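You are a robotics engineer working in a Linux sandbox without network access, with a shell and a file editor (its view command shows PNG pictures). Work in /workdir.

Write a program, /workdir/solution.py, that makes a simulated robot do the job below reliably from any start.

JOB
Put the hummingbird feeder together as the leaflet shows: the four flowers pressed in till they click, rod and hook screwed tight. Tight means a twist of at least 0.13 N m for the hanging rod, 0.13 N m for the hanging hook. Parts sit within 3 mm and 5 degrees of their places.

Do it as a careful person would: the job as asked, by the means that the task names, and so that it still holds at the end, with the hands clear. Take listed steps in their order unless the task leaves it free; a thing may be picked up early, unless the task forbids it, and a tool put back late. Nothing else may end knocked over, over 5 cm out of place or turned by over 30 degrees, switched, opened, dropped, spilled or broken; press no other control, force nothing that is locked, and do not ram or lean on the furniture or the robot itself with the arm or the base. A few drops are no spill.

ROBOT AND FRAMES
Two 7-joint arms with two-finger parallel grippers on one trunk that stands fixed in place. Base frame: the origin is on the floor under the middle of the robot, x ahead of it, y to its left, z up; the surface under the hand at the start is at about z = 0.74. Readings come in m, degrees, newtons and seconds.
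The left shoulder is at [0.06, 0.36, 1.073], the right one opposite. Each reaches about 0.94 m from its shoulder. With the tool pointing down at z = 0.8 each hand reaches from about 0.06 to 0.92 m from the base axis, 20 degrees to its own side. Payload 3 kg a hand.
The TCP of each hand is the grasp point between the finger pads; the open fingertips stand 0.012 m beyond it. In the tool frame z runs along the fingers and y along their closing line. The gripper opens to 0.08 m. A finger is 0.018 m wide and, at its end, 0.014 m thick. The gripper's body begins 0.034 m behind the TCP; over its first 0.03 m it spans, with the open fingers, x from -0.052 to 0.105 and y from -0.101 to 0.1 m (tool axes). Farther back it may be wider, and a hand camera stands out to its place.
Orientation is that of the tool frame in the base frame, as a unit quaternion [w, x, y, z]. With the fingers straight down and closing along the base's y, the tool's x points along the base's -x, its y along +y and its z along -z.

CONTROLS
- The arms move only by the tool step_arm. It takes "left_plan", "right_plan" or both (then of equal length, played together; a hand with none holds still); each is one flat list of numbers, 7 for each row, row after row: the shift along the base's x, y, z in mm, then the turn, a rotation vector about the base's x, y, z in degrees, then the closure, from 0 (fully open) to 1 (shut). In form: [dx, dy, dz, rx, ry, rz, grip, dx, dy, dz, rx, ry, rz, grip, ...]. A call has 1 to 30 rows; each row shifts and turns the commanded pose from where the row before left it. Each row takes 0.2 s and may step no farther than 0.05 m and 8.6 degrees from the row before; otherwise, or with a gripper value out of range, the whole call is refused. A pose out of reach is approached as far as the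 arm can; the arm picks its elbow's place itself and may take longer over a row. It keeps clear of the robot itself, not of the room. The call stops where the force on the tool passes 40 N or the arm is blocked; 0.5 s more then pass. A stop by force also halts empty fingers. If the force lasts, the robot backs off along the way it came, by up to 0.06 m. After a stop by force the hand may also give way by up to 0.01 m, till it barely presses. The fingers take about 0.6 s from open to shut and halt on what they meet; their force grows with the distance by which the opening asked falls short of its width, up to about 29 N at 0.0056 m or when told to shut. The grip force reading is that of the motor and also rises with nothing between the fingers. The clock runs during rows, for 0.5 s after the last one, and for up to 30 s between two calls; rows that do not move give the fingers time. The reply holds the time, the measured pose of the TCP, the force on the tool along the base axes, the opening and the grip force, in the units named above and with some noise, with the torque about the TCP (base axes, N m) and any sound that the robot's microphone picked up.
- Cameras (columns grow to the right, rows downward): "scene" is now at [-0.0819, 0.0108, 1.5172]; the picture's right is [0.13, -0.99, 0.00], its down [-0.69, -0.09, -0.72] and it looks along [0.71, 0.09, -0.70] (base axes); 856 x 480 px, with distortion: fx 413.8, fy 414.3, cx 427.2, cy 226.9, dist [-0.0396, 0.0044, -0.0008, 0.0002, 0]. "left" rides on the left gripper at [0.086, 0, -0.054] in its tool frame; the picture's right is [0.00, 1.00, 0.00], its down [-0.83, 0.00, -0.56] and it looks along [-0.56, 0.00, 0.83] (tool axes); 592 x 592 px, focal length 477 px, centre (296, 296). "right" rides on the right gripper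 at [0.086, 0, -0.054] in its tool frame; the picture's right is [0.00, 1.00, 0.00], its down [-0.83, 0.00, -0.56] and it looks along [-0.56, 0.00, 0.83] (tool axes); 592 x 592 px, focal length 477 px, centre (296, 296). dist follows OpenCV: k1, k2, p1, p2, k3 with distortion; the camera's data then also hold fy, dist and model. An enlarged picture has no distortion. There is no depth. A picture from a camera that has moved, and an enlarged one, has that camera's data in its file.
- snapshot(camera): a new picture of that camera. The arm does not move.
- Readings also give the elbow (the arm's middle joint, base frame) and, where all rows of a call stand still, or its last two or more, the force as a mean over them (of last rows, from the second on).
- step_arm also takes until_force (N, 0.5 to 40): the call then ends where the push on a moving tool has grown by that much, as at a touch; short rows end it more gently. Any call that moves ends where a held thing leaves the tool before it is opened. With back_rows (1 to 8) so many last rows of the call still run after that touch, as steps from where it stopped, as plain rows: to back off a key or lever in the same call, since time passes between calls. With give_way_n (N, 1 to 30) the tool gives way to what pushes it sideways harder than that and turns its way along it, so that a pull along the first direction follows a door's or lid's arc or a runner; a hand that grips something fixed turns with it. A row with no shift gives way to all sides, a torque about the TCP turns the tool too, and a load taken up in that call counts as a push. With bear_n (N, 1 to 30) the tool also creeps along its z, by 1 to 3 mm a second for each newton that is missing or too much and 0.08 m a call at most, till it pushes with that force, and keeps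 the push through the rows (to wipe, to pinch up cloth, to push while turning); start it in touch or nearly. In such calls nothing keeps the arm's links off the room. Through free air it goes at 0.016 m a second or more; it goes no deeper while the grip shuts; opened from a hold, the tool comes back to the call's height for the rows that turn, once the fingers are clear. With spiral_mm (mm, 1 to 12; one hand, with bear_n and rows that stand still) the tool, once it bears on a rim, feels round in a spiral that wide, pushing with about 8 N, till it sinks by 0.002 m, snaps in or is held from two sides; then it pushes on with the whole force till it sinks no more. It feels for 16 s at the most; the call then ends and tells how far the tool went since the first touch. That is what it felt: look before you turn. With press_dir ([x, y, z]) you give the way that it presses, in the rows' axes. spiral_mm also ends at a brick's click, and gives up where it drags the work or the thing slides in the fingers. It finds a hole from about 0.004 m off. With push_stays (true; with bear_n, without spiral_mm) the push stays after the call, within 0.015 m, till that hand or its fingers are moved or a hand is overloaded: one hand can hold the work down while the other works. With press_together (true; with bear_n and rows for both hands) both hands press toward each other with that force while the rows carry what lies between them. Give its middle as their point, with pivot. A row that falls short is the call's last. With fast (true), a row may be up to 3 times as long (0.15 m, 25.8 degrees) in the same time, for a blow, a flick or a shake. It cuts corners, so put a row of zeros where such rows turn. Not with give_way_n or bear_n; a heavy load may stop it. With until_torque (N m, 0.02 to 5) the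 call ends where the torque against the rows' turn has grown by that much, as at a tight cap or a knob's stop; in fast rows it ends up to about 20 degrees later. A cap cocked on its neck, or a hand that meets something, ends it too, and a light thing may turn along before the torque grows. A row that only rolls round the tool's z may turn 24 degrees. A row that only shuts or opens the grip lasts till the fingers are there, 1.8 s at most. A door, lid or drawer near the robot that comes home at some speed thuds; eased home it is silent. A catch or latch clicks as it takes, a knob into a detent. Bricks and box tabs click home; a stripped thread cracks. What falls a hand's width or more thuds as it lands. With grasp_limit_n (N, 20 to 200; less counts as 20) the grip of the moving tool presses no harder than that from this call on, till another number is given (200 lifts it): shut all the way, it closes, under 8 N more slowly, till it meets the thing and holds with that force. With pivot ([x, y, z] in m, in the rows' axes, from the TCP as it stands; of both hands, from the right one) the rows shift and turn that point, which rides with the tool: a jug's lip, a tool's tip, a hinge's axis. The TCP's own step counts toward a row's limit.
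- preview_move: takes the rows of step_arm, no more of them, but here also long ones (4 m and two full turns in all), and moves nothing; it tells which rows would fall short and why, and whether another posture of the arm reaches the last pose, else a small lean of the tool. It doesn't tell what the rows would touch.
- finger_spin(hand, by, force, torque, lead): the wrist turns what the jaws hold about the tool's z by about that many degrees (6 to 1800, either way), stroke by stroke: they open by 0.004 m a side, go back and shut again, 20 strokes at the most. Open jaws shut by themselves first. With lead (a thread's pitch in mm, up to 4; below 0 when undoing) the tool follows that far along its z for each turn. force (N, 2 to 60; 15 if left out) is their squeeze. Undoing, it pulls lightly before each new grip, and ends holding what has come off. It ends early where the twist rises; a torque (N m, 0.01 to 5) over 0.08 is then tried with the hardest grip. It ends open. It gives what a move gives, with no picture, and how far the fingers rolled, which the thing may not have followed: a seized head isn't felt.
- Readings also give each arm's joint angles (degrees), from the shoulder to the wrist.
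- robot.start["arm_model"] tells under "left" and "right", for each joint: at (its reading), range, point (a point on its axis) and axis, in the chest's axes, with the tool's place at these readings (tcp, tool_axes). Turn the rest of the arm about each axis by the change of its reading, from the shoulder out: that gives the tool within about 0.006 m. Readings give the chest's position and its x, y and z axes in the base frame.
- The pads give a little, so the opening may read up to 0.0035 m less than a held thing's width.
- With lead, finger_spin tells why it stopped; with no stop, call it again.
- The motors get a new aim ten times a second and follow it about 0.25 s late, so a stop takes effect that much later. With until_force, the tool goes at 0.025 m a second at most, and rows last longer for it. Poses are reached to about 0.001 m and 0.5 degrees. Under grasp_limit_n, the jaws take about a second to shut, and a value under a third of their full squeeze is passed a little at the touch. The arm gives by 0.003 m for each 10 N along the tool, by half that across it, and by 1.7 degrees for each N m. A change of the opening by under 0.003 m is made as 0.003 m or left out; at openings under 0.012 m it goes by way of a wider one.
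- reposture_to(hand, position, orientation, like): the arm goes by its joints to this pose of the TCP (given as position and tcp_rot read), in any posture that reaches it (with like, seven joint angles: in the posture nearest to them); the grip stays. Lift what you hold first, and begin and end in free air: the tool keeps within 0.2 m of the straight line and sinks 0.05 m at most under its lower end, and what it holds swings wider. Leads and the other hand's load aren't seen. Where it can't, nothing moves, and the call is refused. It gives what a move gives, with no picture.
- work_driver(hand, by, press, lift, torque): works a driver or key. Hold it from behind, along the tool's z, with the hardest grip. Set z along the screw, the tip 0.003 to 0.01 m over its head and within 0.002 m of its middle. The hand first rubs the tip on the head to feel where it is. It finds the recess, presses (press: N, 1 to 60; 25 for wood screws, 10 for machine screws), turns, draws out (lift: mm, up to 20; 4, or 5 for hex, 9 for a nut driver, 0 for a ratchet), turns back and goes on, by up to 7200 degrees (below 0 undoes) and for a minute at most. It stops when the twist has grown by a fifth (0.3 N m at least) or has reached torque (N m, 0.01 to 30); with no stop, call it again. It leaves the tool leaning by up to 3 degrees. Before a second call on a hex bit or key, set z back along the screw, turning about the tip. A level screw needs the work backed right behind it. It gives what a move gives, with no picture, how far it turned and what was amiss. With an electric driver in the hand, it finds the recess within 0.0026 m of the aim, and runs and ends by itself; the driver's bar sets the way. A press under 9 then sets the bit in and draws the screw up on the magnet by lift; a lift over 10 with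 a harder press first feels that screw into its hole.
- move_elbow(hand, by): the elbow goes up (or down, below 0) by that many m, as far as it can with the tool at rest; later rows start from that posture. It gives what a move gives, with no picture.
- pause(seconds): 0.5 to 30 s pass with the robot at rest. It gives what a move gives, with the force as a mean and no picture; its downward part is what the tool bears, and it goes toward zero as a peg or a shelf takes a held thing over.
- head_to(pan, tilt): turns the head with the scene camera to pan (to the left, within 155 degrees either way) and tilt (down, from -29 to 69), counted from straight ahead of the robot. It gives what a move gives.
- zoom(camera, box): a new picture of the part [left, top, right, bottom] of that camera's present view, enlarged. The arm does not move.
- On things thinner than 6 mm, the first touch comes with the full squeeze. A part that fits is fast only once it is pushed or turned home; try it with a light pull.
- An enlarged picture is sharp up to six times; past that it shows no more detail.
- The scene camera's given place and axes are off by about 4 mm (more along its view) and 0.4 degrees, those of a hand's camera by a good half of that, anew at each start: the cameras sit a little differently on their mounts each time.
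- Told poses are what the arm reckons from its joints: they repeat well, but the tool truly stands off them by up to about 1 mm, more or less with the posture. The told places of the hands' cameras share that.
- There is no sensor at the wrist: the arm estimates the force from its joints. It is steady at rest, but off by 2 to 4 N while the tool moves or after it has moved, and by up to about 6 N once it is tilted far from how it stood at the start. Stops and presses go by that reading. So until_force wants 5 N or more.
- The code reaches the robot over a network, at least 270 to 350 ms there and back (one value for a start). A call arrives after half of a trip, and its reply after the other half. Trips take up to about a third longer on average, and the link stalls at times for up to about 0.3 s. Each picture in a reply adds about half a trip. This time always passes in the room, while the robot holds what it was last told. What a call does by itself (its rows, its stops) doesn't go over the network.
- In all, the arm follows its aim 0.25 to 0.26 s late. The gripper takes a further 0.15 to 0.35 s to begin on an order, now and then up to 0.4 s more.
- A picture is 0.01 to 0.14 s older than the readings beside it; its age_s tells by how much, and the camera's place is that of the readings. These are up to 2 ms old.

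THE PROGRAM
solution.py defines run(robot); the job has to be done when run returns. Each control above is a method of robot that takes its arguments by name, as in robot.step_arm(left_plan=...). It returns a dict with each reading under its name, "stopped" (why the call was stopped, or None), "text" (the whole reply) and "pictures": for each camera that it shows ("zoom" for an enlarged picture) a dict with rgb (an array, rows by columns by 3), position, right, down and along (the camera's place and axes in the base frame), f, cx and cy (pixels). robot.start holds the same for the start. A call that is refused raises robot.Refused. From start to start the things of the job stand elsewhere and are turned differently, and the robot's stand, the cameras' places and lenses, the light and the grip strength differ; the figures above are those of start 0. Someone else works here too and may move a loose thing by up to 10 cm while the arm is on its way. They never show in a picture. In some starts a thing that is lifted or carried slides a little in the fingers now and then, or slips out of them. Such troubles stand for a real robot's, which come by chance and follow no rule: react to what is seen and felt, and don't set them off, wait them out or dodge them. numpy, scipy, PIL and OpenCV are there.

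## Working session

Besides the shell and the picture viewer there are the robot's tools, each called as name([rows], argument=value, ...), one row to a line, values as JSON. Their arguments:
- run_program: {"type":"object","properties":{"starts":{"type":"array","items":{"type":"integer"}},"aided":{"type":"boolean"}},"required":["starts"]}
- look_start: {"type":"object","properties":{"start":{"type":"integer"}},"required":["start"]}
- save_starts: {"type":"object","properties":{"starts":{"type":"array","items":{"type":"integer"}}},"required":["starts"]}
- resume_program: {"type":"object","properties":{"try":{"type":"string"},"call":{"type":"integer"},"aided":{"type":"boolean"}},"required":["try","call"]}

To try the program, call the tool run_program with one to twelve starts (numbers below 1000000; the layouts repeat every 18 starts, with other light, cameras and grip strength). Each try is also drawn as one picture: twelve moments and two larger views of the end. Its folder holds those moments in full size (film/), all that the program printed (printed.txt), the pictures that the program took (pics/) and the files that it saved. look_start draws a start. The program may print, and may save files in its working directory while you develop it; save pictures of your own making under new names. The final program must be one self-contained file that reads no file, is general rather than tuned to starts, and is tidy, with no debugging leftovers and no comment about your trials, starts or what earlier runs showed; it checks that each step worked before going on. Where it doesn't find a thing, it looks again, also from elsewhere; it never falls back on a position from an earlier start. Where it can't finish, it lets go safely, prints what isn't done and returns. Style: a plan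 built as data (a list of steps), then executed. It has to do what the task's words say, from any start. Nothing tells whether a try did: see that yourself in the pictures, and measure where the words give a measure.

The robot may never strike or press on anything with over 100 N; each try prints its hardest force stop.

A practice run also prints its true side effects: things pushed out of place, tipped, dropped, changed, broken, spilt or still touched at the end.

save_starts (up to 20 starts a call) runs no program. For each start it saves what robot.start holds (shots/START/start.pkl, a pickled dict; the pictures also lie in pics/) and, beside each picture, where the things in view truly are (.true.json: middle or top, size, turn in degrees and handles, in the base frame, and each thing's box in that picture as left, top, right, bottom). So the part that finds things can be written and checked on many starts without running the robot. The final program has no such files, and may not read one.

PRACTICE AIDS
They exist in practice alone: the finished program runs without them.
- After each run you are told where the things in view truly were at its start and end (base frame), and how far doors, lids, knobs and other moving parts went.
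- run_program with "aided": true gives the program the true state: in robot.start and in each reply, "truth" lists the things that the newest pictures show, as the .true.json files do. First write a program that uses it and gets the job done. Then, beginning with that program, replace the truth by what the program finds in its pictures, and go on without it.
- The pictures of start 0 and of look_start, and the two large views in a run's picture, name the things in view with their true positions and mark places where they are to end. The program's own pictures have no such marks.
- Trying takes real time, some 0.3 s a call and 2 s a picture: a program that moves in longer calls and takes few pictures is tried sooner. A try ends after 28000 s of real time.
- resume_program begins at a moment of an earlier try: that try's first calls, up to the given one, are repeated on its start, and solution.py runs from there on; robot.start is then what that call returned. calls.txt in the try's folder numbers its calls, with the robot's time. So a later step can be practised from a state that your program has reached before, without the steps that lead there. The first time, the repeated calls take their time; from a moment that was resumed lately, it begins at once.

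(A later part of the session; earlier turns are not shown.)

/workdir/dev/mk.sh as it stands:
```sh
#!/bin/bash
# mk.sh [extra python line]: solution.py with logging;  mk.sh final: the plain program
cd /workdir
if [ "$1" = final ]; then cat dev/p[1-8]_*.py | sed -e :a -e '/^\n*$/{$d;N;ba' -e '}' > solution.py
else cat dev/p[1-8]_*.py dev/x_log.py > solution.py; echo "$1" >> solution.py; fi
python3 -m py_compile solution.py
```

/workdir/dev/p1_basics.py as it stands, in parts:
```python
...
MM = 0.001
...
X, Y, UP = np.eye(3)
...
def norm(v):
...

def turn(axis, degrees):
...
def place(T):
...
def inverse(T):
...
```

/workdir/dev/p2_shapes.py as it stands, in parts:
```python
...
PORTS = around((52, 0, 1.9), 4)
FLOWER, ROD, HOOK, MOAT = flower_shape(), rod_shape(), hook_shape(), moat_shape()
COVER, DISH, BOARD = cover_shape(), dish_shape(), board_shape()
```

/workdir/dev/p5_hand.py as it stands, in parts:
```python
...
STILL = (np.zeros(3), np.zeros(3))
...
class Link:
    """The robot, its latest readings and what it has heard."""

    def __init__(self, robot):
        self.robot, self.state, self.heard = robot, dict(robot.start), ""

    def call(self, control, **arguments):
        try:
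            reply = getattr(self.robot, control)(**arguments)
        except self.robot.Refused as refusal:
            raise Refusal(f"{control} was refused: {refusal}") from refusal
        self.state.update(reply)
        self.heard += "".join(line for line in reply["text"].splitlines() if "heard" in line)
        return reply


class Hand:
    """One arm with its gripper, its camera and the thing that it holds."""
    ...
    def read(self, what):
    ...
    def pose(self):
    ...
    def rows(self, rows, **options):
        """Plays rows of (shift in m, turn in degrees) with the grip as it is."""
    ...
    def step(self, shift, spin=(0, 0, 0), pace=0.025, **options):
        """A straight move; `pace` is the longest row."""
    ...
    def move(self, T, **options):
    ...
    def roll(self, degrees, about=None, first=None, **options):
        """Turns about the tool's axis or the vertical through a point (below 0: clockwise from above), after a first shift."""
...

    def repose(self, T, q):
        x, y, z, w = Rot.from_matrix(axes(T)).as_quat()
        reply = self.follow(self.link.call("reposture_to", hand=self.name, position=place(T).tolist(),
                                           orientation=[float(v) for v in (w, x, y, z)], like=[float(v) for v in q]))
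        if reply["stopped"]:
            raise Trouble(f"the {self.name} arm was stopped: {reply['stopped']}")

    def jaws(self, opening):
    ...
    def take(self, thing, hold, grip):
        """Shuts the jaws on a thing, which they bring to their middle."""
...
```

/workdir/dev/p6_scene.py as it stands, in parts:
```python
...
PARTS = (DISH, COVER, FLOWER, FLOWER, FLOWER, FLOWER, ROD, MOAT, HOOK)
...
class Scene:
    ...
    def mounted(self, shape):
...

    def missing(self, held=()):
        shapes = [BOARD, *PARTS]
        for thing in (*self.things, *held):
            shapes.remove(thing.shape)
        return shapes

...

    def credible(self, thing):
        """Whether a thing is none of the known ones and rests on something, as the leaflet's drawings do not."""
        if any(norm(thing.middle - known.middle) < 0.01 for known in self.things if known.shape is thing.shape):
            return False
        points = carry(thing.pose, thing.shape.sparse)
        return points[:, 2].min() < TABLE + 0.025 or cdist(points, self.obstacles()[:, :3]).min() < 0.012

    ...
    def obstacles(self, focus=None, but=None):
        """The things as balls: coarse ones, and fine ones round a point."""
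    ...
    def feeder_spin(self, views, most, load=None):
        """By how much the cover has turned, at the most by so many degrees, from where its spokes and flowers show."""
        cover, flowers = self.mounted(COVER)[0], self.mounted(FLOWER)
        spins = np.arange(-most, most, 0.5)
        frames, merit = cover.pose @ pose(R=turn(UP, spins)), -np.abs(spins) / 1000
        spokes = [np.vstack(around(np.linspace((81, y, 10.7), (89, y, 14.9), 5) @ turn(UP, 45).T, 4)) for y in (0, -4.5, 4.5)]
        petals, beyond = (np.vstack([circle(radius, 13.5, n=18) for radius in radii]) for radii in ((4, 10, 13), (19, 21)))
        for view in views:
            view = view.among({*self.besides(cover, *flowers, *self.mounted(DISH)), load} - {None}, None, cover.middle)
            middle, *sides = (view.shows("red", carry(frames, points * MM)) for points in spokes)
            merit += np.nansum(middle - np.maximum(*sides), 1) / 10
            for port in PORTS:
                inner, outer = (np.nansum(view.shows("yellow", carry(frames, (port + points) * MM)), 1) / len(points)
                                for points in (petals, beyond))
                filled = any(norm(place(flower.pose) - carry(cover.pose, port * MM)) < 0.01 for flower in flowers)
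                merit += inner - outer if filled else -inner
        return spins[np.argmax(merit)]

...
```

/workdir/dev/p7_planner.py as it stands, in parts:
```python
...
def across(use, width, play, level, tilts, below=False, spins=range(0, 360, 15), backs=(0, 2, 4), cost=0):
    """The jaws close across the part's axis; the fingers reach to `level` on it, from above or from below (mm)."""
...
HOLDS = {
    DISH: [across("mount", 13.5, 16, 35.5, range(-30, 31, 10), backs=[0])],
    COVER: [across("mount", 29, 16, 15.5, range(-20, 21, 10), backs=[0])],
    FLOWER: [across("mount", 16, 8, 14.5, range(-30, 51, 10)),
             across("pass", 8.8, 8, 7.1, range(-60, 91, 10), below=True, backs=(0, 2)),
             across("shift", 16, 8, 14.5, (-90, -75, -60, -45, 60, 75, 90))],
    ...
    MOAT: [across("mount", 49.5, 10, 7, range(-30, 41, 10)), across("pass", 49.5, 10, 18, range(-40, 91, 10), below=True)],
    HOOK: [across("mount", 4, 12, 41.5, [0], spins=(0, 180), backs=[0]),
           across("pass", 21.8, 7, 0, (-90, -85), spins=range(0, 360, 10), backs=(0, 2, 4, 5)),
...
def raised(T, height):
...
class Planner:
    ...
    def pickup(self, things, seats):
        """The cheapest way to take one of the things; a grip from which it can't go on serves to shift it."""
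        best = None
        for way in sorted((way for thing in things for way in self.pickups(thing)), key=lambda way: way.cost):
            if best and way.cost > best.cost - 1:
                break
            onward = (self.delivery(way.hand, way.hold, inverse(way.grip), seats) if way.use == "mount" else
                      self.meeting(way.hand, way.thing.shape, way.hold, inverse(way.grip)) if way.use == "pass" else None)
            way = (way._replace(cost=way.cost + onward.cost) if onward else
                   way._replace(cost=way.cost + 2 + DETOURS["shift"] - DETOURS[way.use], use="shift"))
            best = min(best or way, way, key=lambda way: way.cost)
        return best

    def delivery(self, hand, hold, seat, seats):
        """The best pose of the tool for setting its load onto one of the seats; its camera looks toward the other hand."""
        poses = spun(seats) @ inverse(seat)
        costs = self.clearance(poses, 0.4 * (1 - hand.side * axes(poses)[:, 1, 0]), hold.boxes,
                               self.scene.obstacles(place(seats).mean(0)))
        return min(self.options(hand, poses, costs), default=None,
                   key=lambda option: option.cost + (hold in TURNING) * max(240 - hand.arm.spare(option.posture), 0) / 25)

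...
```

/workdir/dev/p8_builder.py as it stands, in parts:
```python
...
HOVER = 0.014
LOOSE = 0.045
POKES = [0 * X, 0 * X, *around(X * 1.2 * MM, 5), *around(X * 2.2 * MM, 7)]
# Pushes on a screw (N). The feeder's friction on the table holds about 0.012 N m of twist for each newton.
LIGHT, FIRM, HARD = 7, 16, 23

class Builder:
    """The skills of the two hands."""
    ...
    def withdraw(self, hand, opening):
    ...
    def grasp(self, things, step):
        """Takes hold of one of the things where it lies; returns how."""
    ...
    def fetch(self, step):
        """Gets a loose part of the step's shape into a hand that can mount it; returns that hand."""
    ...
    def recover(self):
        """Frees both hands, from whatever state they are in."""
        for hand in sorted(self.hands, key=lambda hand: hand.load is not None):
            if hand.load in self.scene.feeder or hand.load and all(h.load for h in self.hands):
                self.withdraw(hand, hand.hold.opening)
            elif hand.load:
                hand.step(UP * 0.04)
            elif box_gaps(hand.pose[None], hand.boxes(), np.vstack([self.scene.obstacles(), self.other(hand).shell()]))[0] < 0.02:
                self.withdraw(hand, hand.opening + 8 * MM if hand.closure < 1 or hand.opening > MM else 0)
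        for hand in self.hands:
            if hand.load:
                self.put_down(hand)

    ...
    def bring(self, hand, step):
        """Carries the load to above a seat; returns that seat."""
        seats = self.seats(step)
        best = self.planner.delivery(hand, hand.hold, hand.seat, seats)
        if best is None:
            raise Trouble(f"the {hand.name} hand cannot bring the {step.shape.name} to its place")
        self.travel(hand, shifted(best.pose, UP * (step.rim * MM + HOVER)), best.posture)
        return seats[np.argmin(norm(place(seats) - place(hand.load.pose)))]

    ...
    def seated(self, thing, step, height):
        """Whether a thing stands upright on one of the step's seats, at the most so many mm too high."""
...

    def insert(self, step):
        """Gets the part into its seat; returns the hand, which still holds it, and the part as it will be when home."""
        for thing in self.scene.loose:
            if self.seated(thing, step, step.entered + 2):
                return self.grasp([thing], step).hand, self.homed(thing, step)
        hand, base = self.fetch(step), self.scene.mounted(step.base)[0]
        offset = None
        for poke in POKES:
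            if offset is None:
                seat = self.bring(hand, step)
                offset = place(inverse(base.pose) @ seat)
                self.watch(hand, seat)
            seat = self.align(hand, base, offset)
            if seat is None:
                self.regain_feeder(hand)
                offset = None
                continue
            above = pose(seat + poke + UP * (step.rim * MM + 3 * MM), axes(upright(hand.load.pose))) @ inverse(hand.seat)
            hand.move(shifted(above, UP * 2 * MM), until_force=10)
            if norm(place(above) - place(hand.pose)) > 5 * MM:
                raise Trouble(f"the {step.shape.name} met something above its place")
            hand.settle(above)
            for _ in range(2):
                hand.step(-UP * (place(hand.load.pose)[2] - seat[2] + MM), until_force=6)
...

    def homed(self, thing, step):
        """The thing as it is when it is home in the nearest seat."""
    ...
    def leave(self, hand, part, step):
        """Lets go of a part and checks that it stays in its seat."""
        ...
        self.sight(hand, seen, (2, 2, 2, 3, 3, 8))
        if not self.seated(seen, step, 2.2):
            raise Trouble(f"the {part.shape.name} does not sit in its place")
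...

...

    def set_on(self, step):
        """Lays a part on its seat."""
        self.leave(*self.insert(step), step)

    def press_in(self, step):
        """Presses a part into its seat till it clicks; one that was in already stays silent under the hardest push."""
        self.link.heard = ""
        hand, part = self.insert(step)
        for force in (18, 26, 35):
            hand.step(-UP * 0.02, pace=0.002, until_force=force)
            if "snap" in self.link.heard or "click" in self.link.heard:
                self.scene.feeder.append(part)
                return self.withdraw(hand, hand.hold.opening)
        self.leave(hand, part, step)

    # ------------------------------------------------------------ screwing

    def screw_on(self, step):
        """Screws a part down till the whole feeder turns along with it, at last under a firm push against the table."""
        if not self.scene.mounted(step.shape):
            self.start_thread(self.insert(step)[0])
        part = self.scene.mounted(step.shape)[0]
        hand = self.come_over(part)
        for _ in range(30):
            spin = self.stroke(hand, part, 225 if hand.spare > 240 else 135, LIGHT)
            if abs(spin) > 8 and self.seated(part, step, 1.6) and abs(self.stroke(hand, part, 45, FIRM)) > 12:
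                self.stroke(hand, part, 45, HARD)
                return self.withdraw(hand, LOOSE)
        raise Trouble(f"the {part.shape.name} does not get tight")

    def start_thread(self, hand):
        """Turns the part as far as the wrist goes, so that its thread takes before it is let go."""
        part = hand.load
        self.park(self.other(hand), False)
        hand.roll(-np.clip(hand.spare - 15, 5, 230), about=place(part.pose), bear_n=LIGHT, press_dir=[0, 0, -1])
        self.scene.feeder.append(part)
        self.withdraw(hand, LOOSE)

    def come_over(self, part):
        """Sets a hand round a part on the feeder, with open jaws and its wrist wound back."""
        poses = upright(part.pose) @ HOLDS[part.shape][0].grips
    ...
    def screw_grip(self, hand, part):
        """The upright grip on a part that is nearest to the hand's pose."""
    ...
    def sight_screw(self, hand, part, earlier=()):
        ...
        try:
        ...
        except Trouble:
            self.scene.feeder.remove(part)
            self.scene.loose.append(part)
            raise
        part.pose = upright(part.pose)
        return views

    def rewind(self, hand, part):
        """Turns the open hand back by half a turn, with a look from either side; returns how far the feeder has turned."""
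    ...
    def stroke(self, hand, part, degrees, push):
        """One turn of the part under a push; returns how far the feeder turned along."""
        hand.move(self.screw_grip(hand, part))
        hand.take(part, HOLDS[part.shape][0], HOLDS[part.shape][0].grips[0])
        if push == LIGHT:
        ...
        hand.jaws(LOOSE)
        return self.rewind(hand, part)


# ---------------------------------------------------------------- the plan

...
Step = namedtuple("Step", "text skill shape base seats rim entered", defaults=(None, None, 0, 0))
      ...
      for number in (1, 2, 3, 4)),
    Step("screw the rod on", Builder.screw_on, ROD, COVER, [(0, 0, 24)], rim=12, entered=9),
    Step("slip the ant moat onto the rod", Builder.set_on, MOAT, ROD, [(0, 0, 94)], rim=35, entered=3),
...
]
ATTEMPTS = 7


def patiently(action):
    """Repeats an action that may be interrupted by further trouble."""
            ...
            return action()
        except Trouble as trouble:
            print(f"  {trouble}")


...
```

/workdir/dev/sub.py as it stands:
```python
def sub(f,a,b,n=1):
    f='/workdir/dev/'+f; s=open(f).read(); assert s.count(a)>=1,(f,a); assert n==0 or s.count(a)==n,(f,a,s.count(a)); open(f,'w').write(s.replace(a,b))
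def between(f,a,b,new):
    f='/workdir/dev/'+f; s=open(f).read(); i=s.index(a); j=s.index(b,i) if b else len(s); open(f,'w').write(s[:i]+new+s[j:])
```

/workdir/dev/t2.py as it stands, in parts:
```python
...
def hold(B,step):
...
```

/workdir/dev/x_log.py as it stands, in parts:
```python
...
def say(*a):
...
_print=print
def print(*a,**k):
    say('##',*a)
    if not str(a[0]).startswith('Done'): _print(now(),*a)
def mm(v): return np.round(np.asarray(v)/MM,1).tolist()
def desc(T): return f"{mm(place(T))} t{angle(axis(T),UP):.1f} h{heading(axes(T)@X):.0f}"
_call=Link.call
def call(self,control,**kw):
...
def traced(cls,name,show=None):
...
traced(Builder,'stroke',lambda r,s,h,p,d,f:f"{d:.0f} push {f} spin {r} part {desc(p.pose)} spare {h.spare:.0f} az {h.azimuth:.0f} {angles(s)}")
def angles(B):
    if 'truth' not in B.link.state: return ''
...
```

```bash
cd /workdir; grep -n -A60 "===== 8" runs/042_start37/log.txt | cut -c1-220 | grep -v "sight \|travel" ; grep -A200 "===== 8" runs/042_start37/log.txt | cut -c1-220 | tail -45
```

```text
203:[ 356  639.0] ===== 8 screw the hook on
204-[ 356  639.0]  pickup  -> right mount hold0 cost 1.7 [670.0, -218.6, 748.0] t0.1 h-44
207-[ 365  656.9]  take hook -> 3.6
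210-[ 370  666.7]  lookout right -> cost 3.3
212-[ 372  666.7]  compare hook 0.86 0.73 part [569.6, 149.3, 932.2] t3.5 h2 by [-0.1, 0.0, -1.0] base [569.3, 149.8, 790.0] t0.1 h43 by [0.5, -0.5, -0.4]
213-[ 376  671.3]  compare hook 0.89 0.66 part [568.8, 150.0, 932.4] t0.3 h2 by [-0.4, -0.1, -0.3] base [568.9, 149.8, 789.9] t0.1 h44 by [-0.4, -0.0, -0.5]
214-[ 380  678.9]    ~ step_arm right {'until_force': 6} stopped in row 2 (right hand): force F [-1.7, -0.4, 1.6] at [572.0, 150.3, 971.5]
215-[ 380  678.9] insert  -> load [569.5, 150.1, 915.5] t0.3 h2 seat [569.1, 149.8, 909.4] t0.0 h2
216-[ 380  678.9] start_thread right
217-[ 380  678.9]  park left
219-[ 384  693.2] come_over hook
220-[ 384  693.2]  park left
226-[ 395  711.8]  take hook -> 3.6
229-[ 401  720.8] stroke right hook -> 135 push 7 spin -1.0 part [569.5, 150.9, 915.6] t0.0 h-1 spare 238 az -2 
230-[ 403  725.7]  take hook -> 3.6
233-[ 409  734.9] stroke right hook -> 135 push 7 spin -0.5 part [569.9, 151.2, 915.1] t0.0 h-135 spare 281 az 43 
234-[ 411  740.2]  take hook -> 3.6
237-[ 417  750.1] stroke right hook -> 225 push 7 spin -2.5 part [570.2, 152.5, 914.2] t0.0 h-1 spare 240 az -0 
238-[ 419  755.2]  take hook -> 3.6
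241-[ 425  765.5] stroke right hook -> 225 push 7 spin -1.0 part [570.5, 152.1, 913.8] t0.0 h134 spare 197 az -46 
242-[ 427  770.5]  take hook -> 3.6
245-[ 433  779.1] stroke right hook -> 135 push 7 spin -0.5 part [570.5, 152.4, 913.3] t0.0 h0 spare 240 az -1 
246-[ 435  784.0]  take hook -> 3.6
249-[ 441  793.6] stroke right hook -> 225 push 7 spin -1.5 part [569.9, 153.7, 912.6] t0.0 h136 spare 199 az -45 
250-[ 443  798.7]  take hook -> 3.6
253-[ 449  808.0] stroke right hook -> 135 push 7 spin 0.0 part [569.9, 153.2, 911.9] t0.0 h0 spare 242 az 1 
254-[ 451  813.1]  take hook -> 3.6
257-[ 457  823.0] stroke right hook -> 225 push 7 spin -1.5 part [569.6, 153.8, 911.7] t0.0 h136 spare 199 az -45 
258-[ 459  827.8]  take hook -> 4.2
261-[ 465  837.0] stroke right hook -> 135 push 7 spin -1.5 part [568.6, 153.6, 912.2] t0.0 h2 spare 242 az 1 
262-[ 467  842.1]  take hook -> 3.6
[ 425  765.5] stroke right hook -> 225 push 7 spin -1.0 part [570.5, 152.1, 913.8] t0.0 h134 spare 197 az -46 
[ 427  770.5]  take hook -> 3.6
[ 430  775.1]  sight right hook v1s10 0.90 moved(tool) [0.2, -0.2, 0.0] 0.9deg [570.4, 152.3, 913.5] t1.0 h-1
[ 432  779.1]  sight right hook v2s10 0.88 moved(tool) [0.2, -0.1, 0.2] 0.0deg [570.5, 152.4, 913.3] t0.0 h0
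[ 433  779.1] stroke right hook -> 135 push 7 spin -0.5 part [570.5, 152.4, 913.3] t0.0 h0 spare 240 az -1 
[ 435  784.0]  take hook -> 3.6
[ 438  789.7]  sight right hook v1s10 0.86 moved(tool) [0.2, -0.3, -0.0] 1.9deg [570.3, 153.7, 912.7] t1.7 h136
[ 440  793.6]  sight right hook v2s10 0.87 moved(tool) [-0.5, 0.2, 0.1] 0.4deg [569.9, 153.7, 912.6] t0.4 h136
[ 441  793.6] stroke right hook -> 225 push 7 spin -1.5 part [569.9, 153.7, 912.6] t0.0 h136 spare 199 az -45 
[ 443  798.7]  take hook -> 3.6
[ 446  804.1]  sight right hook v1s10 0.87 moved(tool) [0.2, -0.5, 0.0] 1.2deg [570.0, 153.4, 912.2] t0.9 h0
[ 448  808.0]  sight right hook v2s10 0.86 moved(tool) [0.1, 0.1, 0.3] 0.4deg [569.9, 153.2, 911.9] t0.4 h0
[ 449  808.0] stroke right hook -> 135 push 7 spin 0.0 part [569.9, 153.2, 911.9] t0.0 h0 spare 242 az 1 
[ 451  813.1]  take hook -> 3.6
[ 454  819.0]  sight right hook v1s10 0.89 moved(tool) [-0.1, -0.2, 0.0] 1.1deg [570.1, 153.2, 911.1] t1.4 h135
[ 456  823.0]  sight right hook v2s10 0.83 moved(tool) [-1.1, -0.1, -0.6] 0.5deg [569.6, 153.8, 911.7] t0.5 h136
[ 457  823.0] stroke right hook -> 225 push 7 spin -1.5 part [569.6, 153.8, 911.7] t0.0 h136 spare 199 az -45 
[ 459  827.8]  take hook -> 4.2
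[ 462  833.0]  sight right hook v1s10 0.85 moved(tool) [0.6, -0.3, -0.0] 0.3deg [569.5, 153.9, 911.3] t0.7 h2
[ 464  837.0]  sight right hook v2s10 0.82 moved(tool) [-1.3, 0.2, -0.9] 0.9deg [568.6, 153.6, 912.2] t0.9 h2
[ 465  837.0] stroke right hook -> 135 push 7 spin -1.5 part [568.6, 153.6, 912.2] t0.0 h2 spare 242 az 1 
[ 467  842.1]  take hook -> 3.6
[ 470  848.3]  sight right hook v1s10 0.82 moved(tool) [1.5, -0.3, -0.0] 1.4deg [569.2, 153.9, 911.2] t1.5 h136
[ 472  852.3]  sight right hook v2s10 0.84 moved(tool) [-0.2, 0.2, 0.4] 0.8deg [569.2, 153.6, 910.8] t0.8 h137
[ 473  852.3] stroke right hook -> 225 push 7 spin -1.0 part [569.2, 153.6, 910.8] t0.0 h137 spare 200 az -44 
[ 475  857.6]  take hook -> 3.6
[ 478  862.4]  sight right hook v1s10 0.86 moved(tool) [-0.2, -0.1, -0.0] 1.5deg [569.5, 155.1, 910.5] t0.8 h2
[ 480  866.4]  sight right hook v2s10 0.87 moved(tool) [0.0, 0.0, 0.3] 0.0deg [569.6, 155.1, 910.2] t0.0 h2
[ 481  866.4] stroke right hook -> 135 push 7 spin -0.5 part [569.6, 155.1, 910.2] t0.0 h2 spare 243 az 2 
[ 483  871.5]  take hook -> 3.6
[ 486  877.7]  sight right hook v1s10 0.88 moved(tool) [-0.7, -0.5, 0.1] 1.8deg [570.6, 154.8, 909.7] t1.1 h137
[ 488  881.7]  sight right hook v2s10 0.83 moved(tool) [-1.6, 0.1, -0.6] 0.4deg [569.5, 155.6, 910.3] t0.4 h137
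[ 489  881.7] stroke right hook -> 225 push 7 spin -24.0 part [569.5, 155.6, 910.3] t0.0 h137 spare 201 az -43 
[ 491  886.5]  take hook -> 4.2
[ 495  895.2]  sight right hook v1s10 0.87 moved(tool) [-1.1, -0.5, -0.0] 1.4deg [570.4, 158.0, 908.8] t1.1 h91
[ 497  899.3]  sight right hook v2s10 0.84 moved(tool) [-2.0, 0.3, -1.7] 0.4deg [570.8, 156.2, 910.5] t0.4 h92
[ 498  899.3] stroke right hook -> 45 push 16 spin -36.5 part [570.8, 156.2, 910.5] t0.0 h92 spare 328 az 92 
[ 500  904.2]  take hook -> 3.6
[ 504  913.7]  sight right hook v1s10 0.91 moved(tool) [0.0, 0.5, 0.0] 0.9deg [572.0, 156.5, 909.8] t0.5 h49
[ 505  913.7] stroke right hook -> 45 push 23 spin -31.0 part [572.0, 156.5, 909.8] t0.0 h49 spare 285 az 47 
[ 506  917.1] ## Done: screw the hook on
[ 506  917.1] park left
[ 506  917.1]  travel left -> [420.2, 549.7, 1020.1] t0 az180 q[-23, -21, -4, 148, -2, 52, -26]
[ 506  917.1] park right
[ 509  925.1]  travel right -> [420.2, -550.0, 1019.5] t0 az-180 q[-21, -21, -7, 148, -3, 52, -26]
```

```bash
cd /workdir; cat > /tmp/ed1.py <<'EOF'
exec(open('/workdir/dev/sub.py').read())
# clicks
sub('p5_hand.py','''    """The robot, its latest readings and what it has heard."""''','''    """The robot, its latest readings and how many clicks it has heard."""''')
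sub('p5_hand.py','''self.robot, self.state, self.heard = robot, dict(robot.start), ""''','''self.robot, self.state, self.clicks = robot, dict(robot.start), 0''')
sub('p5_hand.py','''        self.heard += "".join(line for line in reply["text"].splitlines() if "heard" in line)
''','''        self.clicks += any("heard" in line and ("snap" in line or "click" in line) for line in reply["text"].splitlines())
''')
sub('p5_hand.py','''    def repose(self, T, q):''','''    def lean(self, force):
        """Pushes down with about that force through the give of the arm, so that fingers that slide soon come to rest."""
        probe, before = 5 * MM, self.read("force")[2]
        self.step(-UP * probe)
        stiffness = np.clip((self.read("force")[2] - before) / probe, 1.6 / MM, 3.3 / MM)
        self.step(-UP * max(force / stiffness - probe, 0))

    def repose(self, T, q):''')
sub('p6_scene.py','''    def missing(self, held=()):
        shapes = [BOARD, *PARTS]
        for thing in (*self.things, *held):
''','''    def missing(self):
        shapes = [BOARD, *PARTS]
        for thing in self.things:
''')
sub('p6_scene.py','''    def credible(self, thing):''','''    def loosen(self, part):
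        """Counts a part of the feeder as loose again."""
        self.feeder.remove(part)
        self.loose.append(part)

    def credible(self, thing):''')
sub('p6_scene.py','''pose(R=turn(UP, spins)), -np.abs(spins) / 1000
''','''pose(R=turn(UP, spins)), -np.abs(spins) / 1000 - 0.5 * (np.abs(spins) > 45)
''')
sub('p7_planner.py','''across("mount", 4, 12, 41.5, [0]''','''across("mount", 4, 12, 45, [0]''')
sub('p7_planner.py','''self.delivery(way.hand, way.hold, inverse(way.grip), seats)''','''self.delivery(way.hand, way.thing, way.hold, inverse(way.grip), seats)''')
sub('p7_planner.py','''    def delivery(self, hand, hold, seat, seats):
        """The best pose of the tool for setting its load onto one''','''    def delivery(self, hand, thing, hold, seat, seats):
        """The best pose of the tool for setting a thing onto one''')
sub('p7_planner.py','''self.scene.obstacles(place(seats).mean(0)))''','''self.scene.obstacles(place(seats).mean(0), but=thing))''')
sub('p8_builder.py','''self.planner.delivery(hand, hand.hold, hand.seat, seats)''','''self.planner.delivery(hand, hand.load, hand.hold, hand.seat, seats)''')
sub('p8_builder.py','''hand.opening + 8 * MM if hand.closure < 1 or hand.opening > MM else 0)''','''max(hand.opening + 8 * MM, 13 * MM))''')
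between('p8_builder.py','''    def insert(self, step):''','''        hand, base = self.fetch(step)''','''    def standing(self, step, height):
        """A loose part that already stands in one of the step's seats, at the most so many mm too high; or None."""
        return next((thing for thing in self.scene.loose if self.seated(thing, step, height)), None)

    def insert(self, step):
        """Gets the part into its seat; returns the hand, which still holds it, and the part as it will be when home."""
''')
between('p8_builder.py','''    def set_on(self, step):''','''        part = self.scene.mounted(step.shape)[0]''','''    def set_on(self, step):
        """Lays a part on its seat."""
        if thing := self.standing(step, HOME):
            self.scene.loose.remove(thing)
            self.scene.feeder.append(self.homed(thing, step))
        else:
            self.leave(*self.insert(step), step)

    def press_in(self, step):
        """Presses a part into its seat till it clicks; one that was in already stays silent under the hardest push."""
        clicks = self.link.clicks
        if thing := self.standing(step, step.entered + 2):
            hand, part = self.grasp([thing], step).hand, self.homed(thing, step)
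        else:
            hand, part = self.insert(step)
        for force in (18, 26, 35):
            hand.step(-UP * 0.02, pace=0.002, until_force=force)
            if self.link.clicks > clicks:
                self.scene.feeder.append(part)
                return self.withdraw(hand, hand.hold.opening)
        self.leave(hand, part, step)

    def press_again(self, step):
        """As long as there have been fewer clicks than seats, presses the parts once more, each in its turn."""
        for _ in step.seats:
            parts = self.scene.mounted(step.shape)
            if len(parts) == len(step.seats):
                if self.link.clicks >= len(parts):
                    return
                self.scene.loosen(parts[0])
            self.press_in(step)

    # ------------------------------------------------------------ screwing

    def screw_on(self, step):
        """Screws a part down till the whole feeder turns along with it, at last under a firm push against the table."""
        if thing := self.standing(step, step.entered + 2):
            self.scene.loose.remove(thing)
            self.scene.feeder.append(thing)
        if not self.scene.mounted(step.shape):
            self.start_thread(self.insert(step)[0])
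''')
sub('p8_builder.py','''if not self.seated(seen, step, 2.2):''','''if not self.seated(seen, step, HOME):''')
sub('p8_builder.py','''            self.scene.feeder.remove(part)
            self.scene.loose.append(part)
            raise''','''            self.scene.loosen(part)
            raise''')
between('p8_builder.py','''        hand.move(self.screw_grip(hand, part))
        hand.take''','''        return self.rewind(hand, part)


''','''        lowest, hold = place(part.pose)[2] - PITCH * degrees / 360, HOLDS[part.shape][0]
        hand.move(self.screw_grip(hand, part))
        hand.take(part, hold, hold.grips[0])
        if push == LIGHT:
            hand.roll(-degrees, bear_n=push)
        else:
            hand.lean(push)
            hand.rows([(0 * X, -UP * degrees / 12)] * 12 + [STILL])
            hand.rows([STILL] * 8, bear_n=3)
        hand.jaws(LOOSE)
        part.pose = raised(part.pose, lowest)
''')
sub('p8_builder.py','''LOOSE = 0.045
''','''LOOSE = 0.045
PITCH = 0.001
HOME = 2.2
''')
sub('p8_builder.py','''    Step("screw the rod on"''','''    Step("make sure that every flower has clicked", Builder.press_again, FLOWER, COVER, PORTS, rim=8.6, entered=4),
    Step("screw the rod on"''')
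EOF
python3 /tmp/ed1.py && grep -n "heard\|missing(" dev/p*.py dev/t*.py dev/dv.py; cat runs/043_start36/printed.txt
```

```text
dev/p5_hand.py:19:    """The robot, its latest readings and how many clicks it has heard."""
dev/p5_hand.py:30:        self.clicks += any("heard" in line and ("snap" in line or "click" in line) for line in reply["text"].splitlines())
dev/p6_scene.py:25:    def missing(self):
dev/p8_builder.py:105:            for shape in {DISH, COVER, BOARD}.intersection(scene.missing()):
dev/p8_builder.py:112:            if not scene.missing():
dev/p8_builder.py:123:            if shape in self.scene.missing() and all(norm(place(seat) - place(t.pose)) > 0.01 for t in self.scene.loose):
dev/p8_builder.py:135:            while shapes := {shape for shape in scene.missing() if shape.colour == colour and shape is not COVER}:
start z 964.5 F [0.  0.1 1.5] T [-0.03  0.01 -0.03] open 44.4 grip 0.0 az 36.4 None
shut z 968.2 F [-0.3  0.1  0.7] T [-0.07  0.04  0.05] open 3.7 grip 27.3 az 36.4 None
down 1 z 968.2 F [-0.3  0.   3.4] T [-0.08  0.05  0.06] open 3.7 grip 26.9 az 36.4 None
down 2 z 968.2 F [-0.5 -0.3  5. ] T [-0.09  0.09  0.06] open 3.7 grip 26.9 az 36.4 None
down 3 z 968.2 F [-0.7 -0.6  6.9] T [-0.12  0.11  0.07] open 3.7 grip 27.0 az 36.4 None
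down 4 z 968.2 F [-1.2 -1.2  8.5] T [-0.11  0.12  0.06] open 3.7 grip 26.8 az 36.4 None
down 5 z 968.2 F [-1.5 -1.6 10.3] T [-0.11  0.11  0.06] open 3.7 grip 27.4 az 36.4 None
down 6 z 968.2 F [-1.9 -1.9 12. ] T [-0.11  0.11  0.07] open 3.7 grip 27.0 az 36.4 None
down 7 z 968.1 F [-2.2 -2.5 13.7] T [-0.09  0.1   0.08] open 3.7 grip 27.4 az 36.4 None
down 8 z 968.1 F [-2.6 -2.8 15.3] T [-0.12  0.09  0.08] open 3.7 grip 26.9 az 36.4 None
turn 9 z 967.9 F [-1.  -1.  16.8] T [0.03 0.02 0.02] open 3.7 grip 27.1 az 27.4 None
turn 18 z 967.8 F [-1.5 -1.2 16.4] T [0.03 0.04 0.2 ] open 4.1 grip 27.2 az 18.6 None
turn 27 z 967.7 F [-0.5 -1.4 15. ] T [-0.11  0.12  0.15] open 4.1 grip 27.2 az 9.6 None
turn 36 z 967.5 F [ 0.5 -0.5 15.3] T [0.01 0.09 0.05] open 4.1 grip 27.0 az 0.6 None
turn 45 z 967.3 F [-1.4 -1.2 14.4] T [ 0.05 -0.04  0.12] open 4.1 grip 27.8 az -8.3 None
up z 967.5 F [0.2 0.8 2. ] T [ 0.02 -0.04  0.09] open 4.1 grip 27.1 az -8.6 None
open z 967.6 F [-0.4  0.   1.5] T [0.   0.01 0.06] open 45.1 grip 0.1 az -8.6 None
```

```bash
cd /workdir; cat > /tmp/ed2.py <<'EOF'
exec(open('/workdir/dev/sub.py').read())
sub('p8_builder.py','''ATTEMPTS = 7
''','''ATTEMPTS = 7
# A picture that shows too little can also leave a fit with nothing to compute on.
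SETBACKS = (Trouble, ValueError, IndexError)
''')
sub('p8_builder.py','''        except Trouble as trouble:''','''        except SETBACKS as trouble:''',2)
sub('x_log.py','''    say('##',*a)
''','''    say('##',*a)
    import sys
    e=sys.exc_info()[1]
    if e is not None and not isinstance(e,Trouble): say(traceback.format_exc()); _print('UNEXPECTED',traceback.format_exc()[-700:])
''')
sub('x_log.py','''def angles(B):''','''traced(Hand,'lean',lambda r,s,f:f"{f} F {s.read('force')} z {mm(place(s.pose))[2]}")
traced(Hand,'jaws',lambda r,s,o:f"{o/MM:.0f} z {mm(place(s.pose))[2]}") if False else None
_rows=Hand.rows
def rows(self,rows,**o):
    r=_rows(self,rows,**o)
    if len(rows)==13 and not o and norm(rows[0][0])==0: say('   turned F',self.read('force'),'T',self.read('wrist_torque'),'z',mm(place(self.pose))[2],'open',round(self.opening/MM,1))
    return r
Hand.rows=rows
def angles(B):''')
EOF
python3 /tmp/ed2.py && dev/mk.sh "LIMIT=2500"
```

```text
(no output)
```

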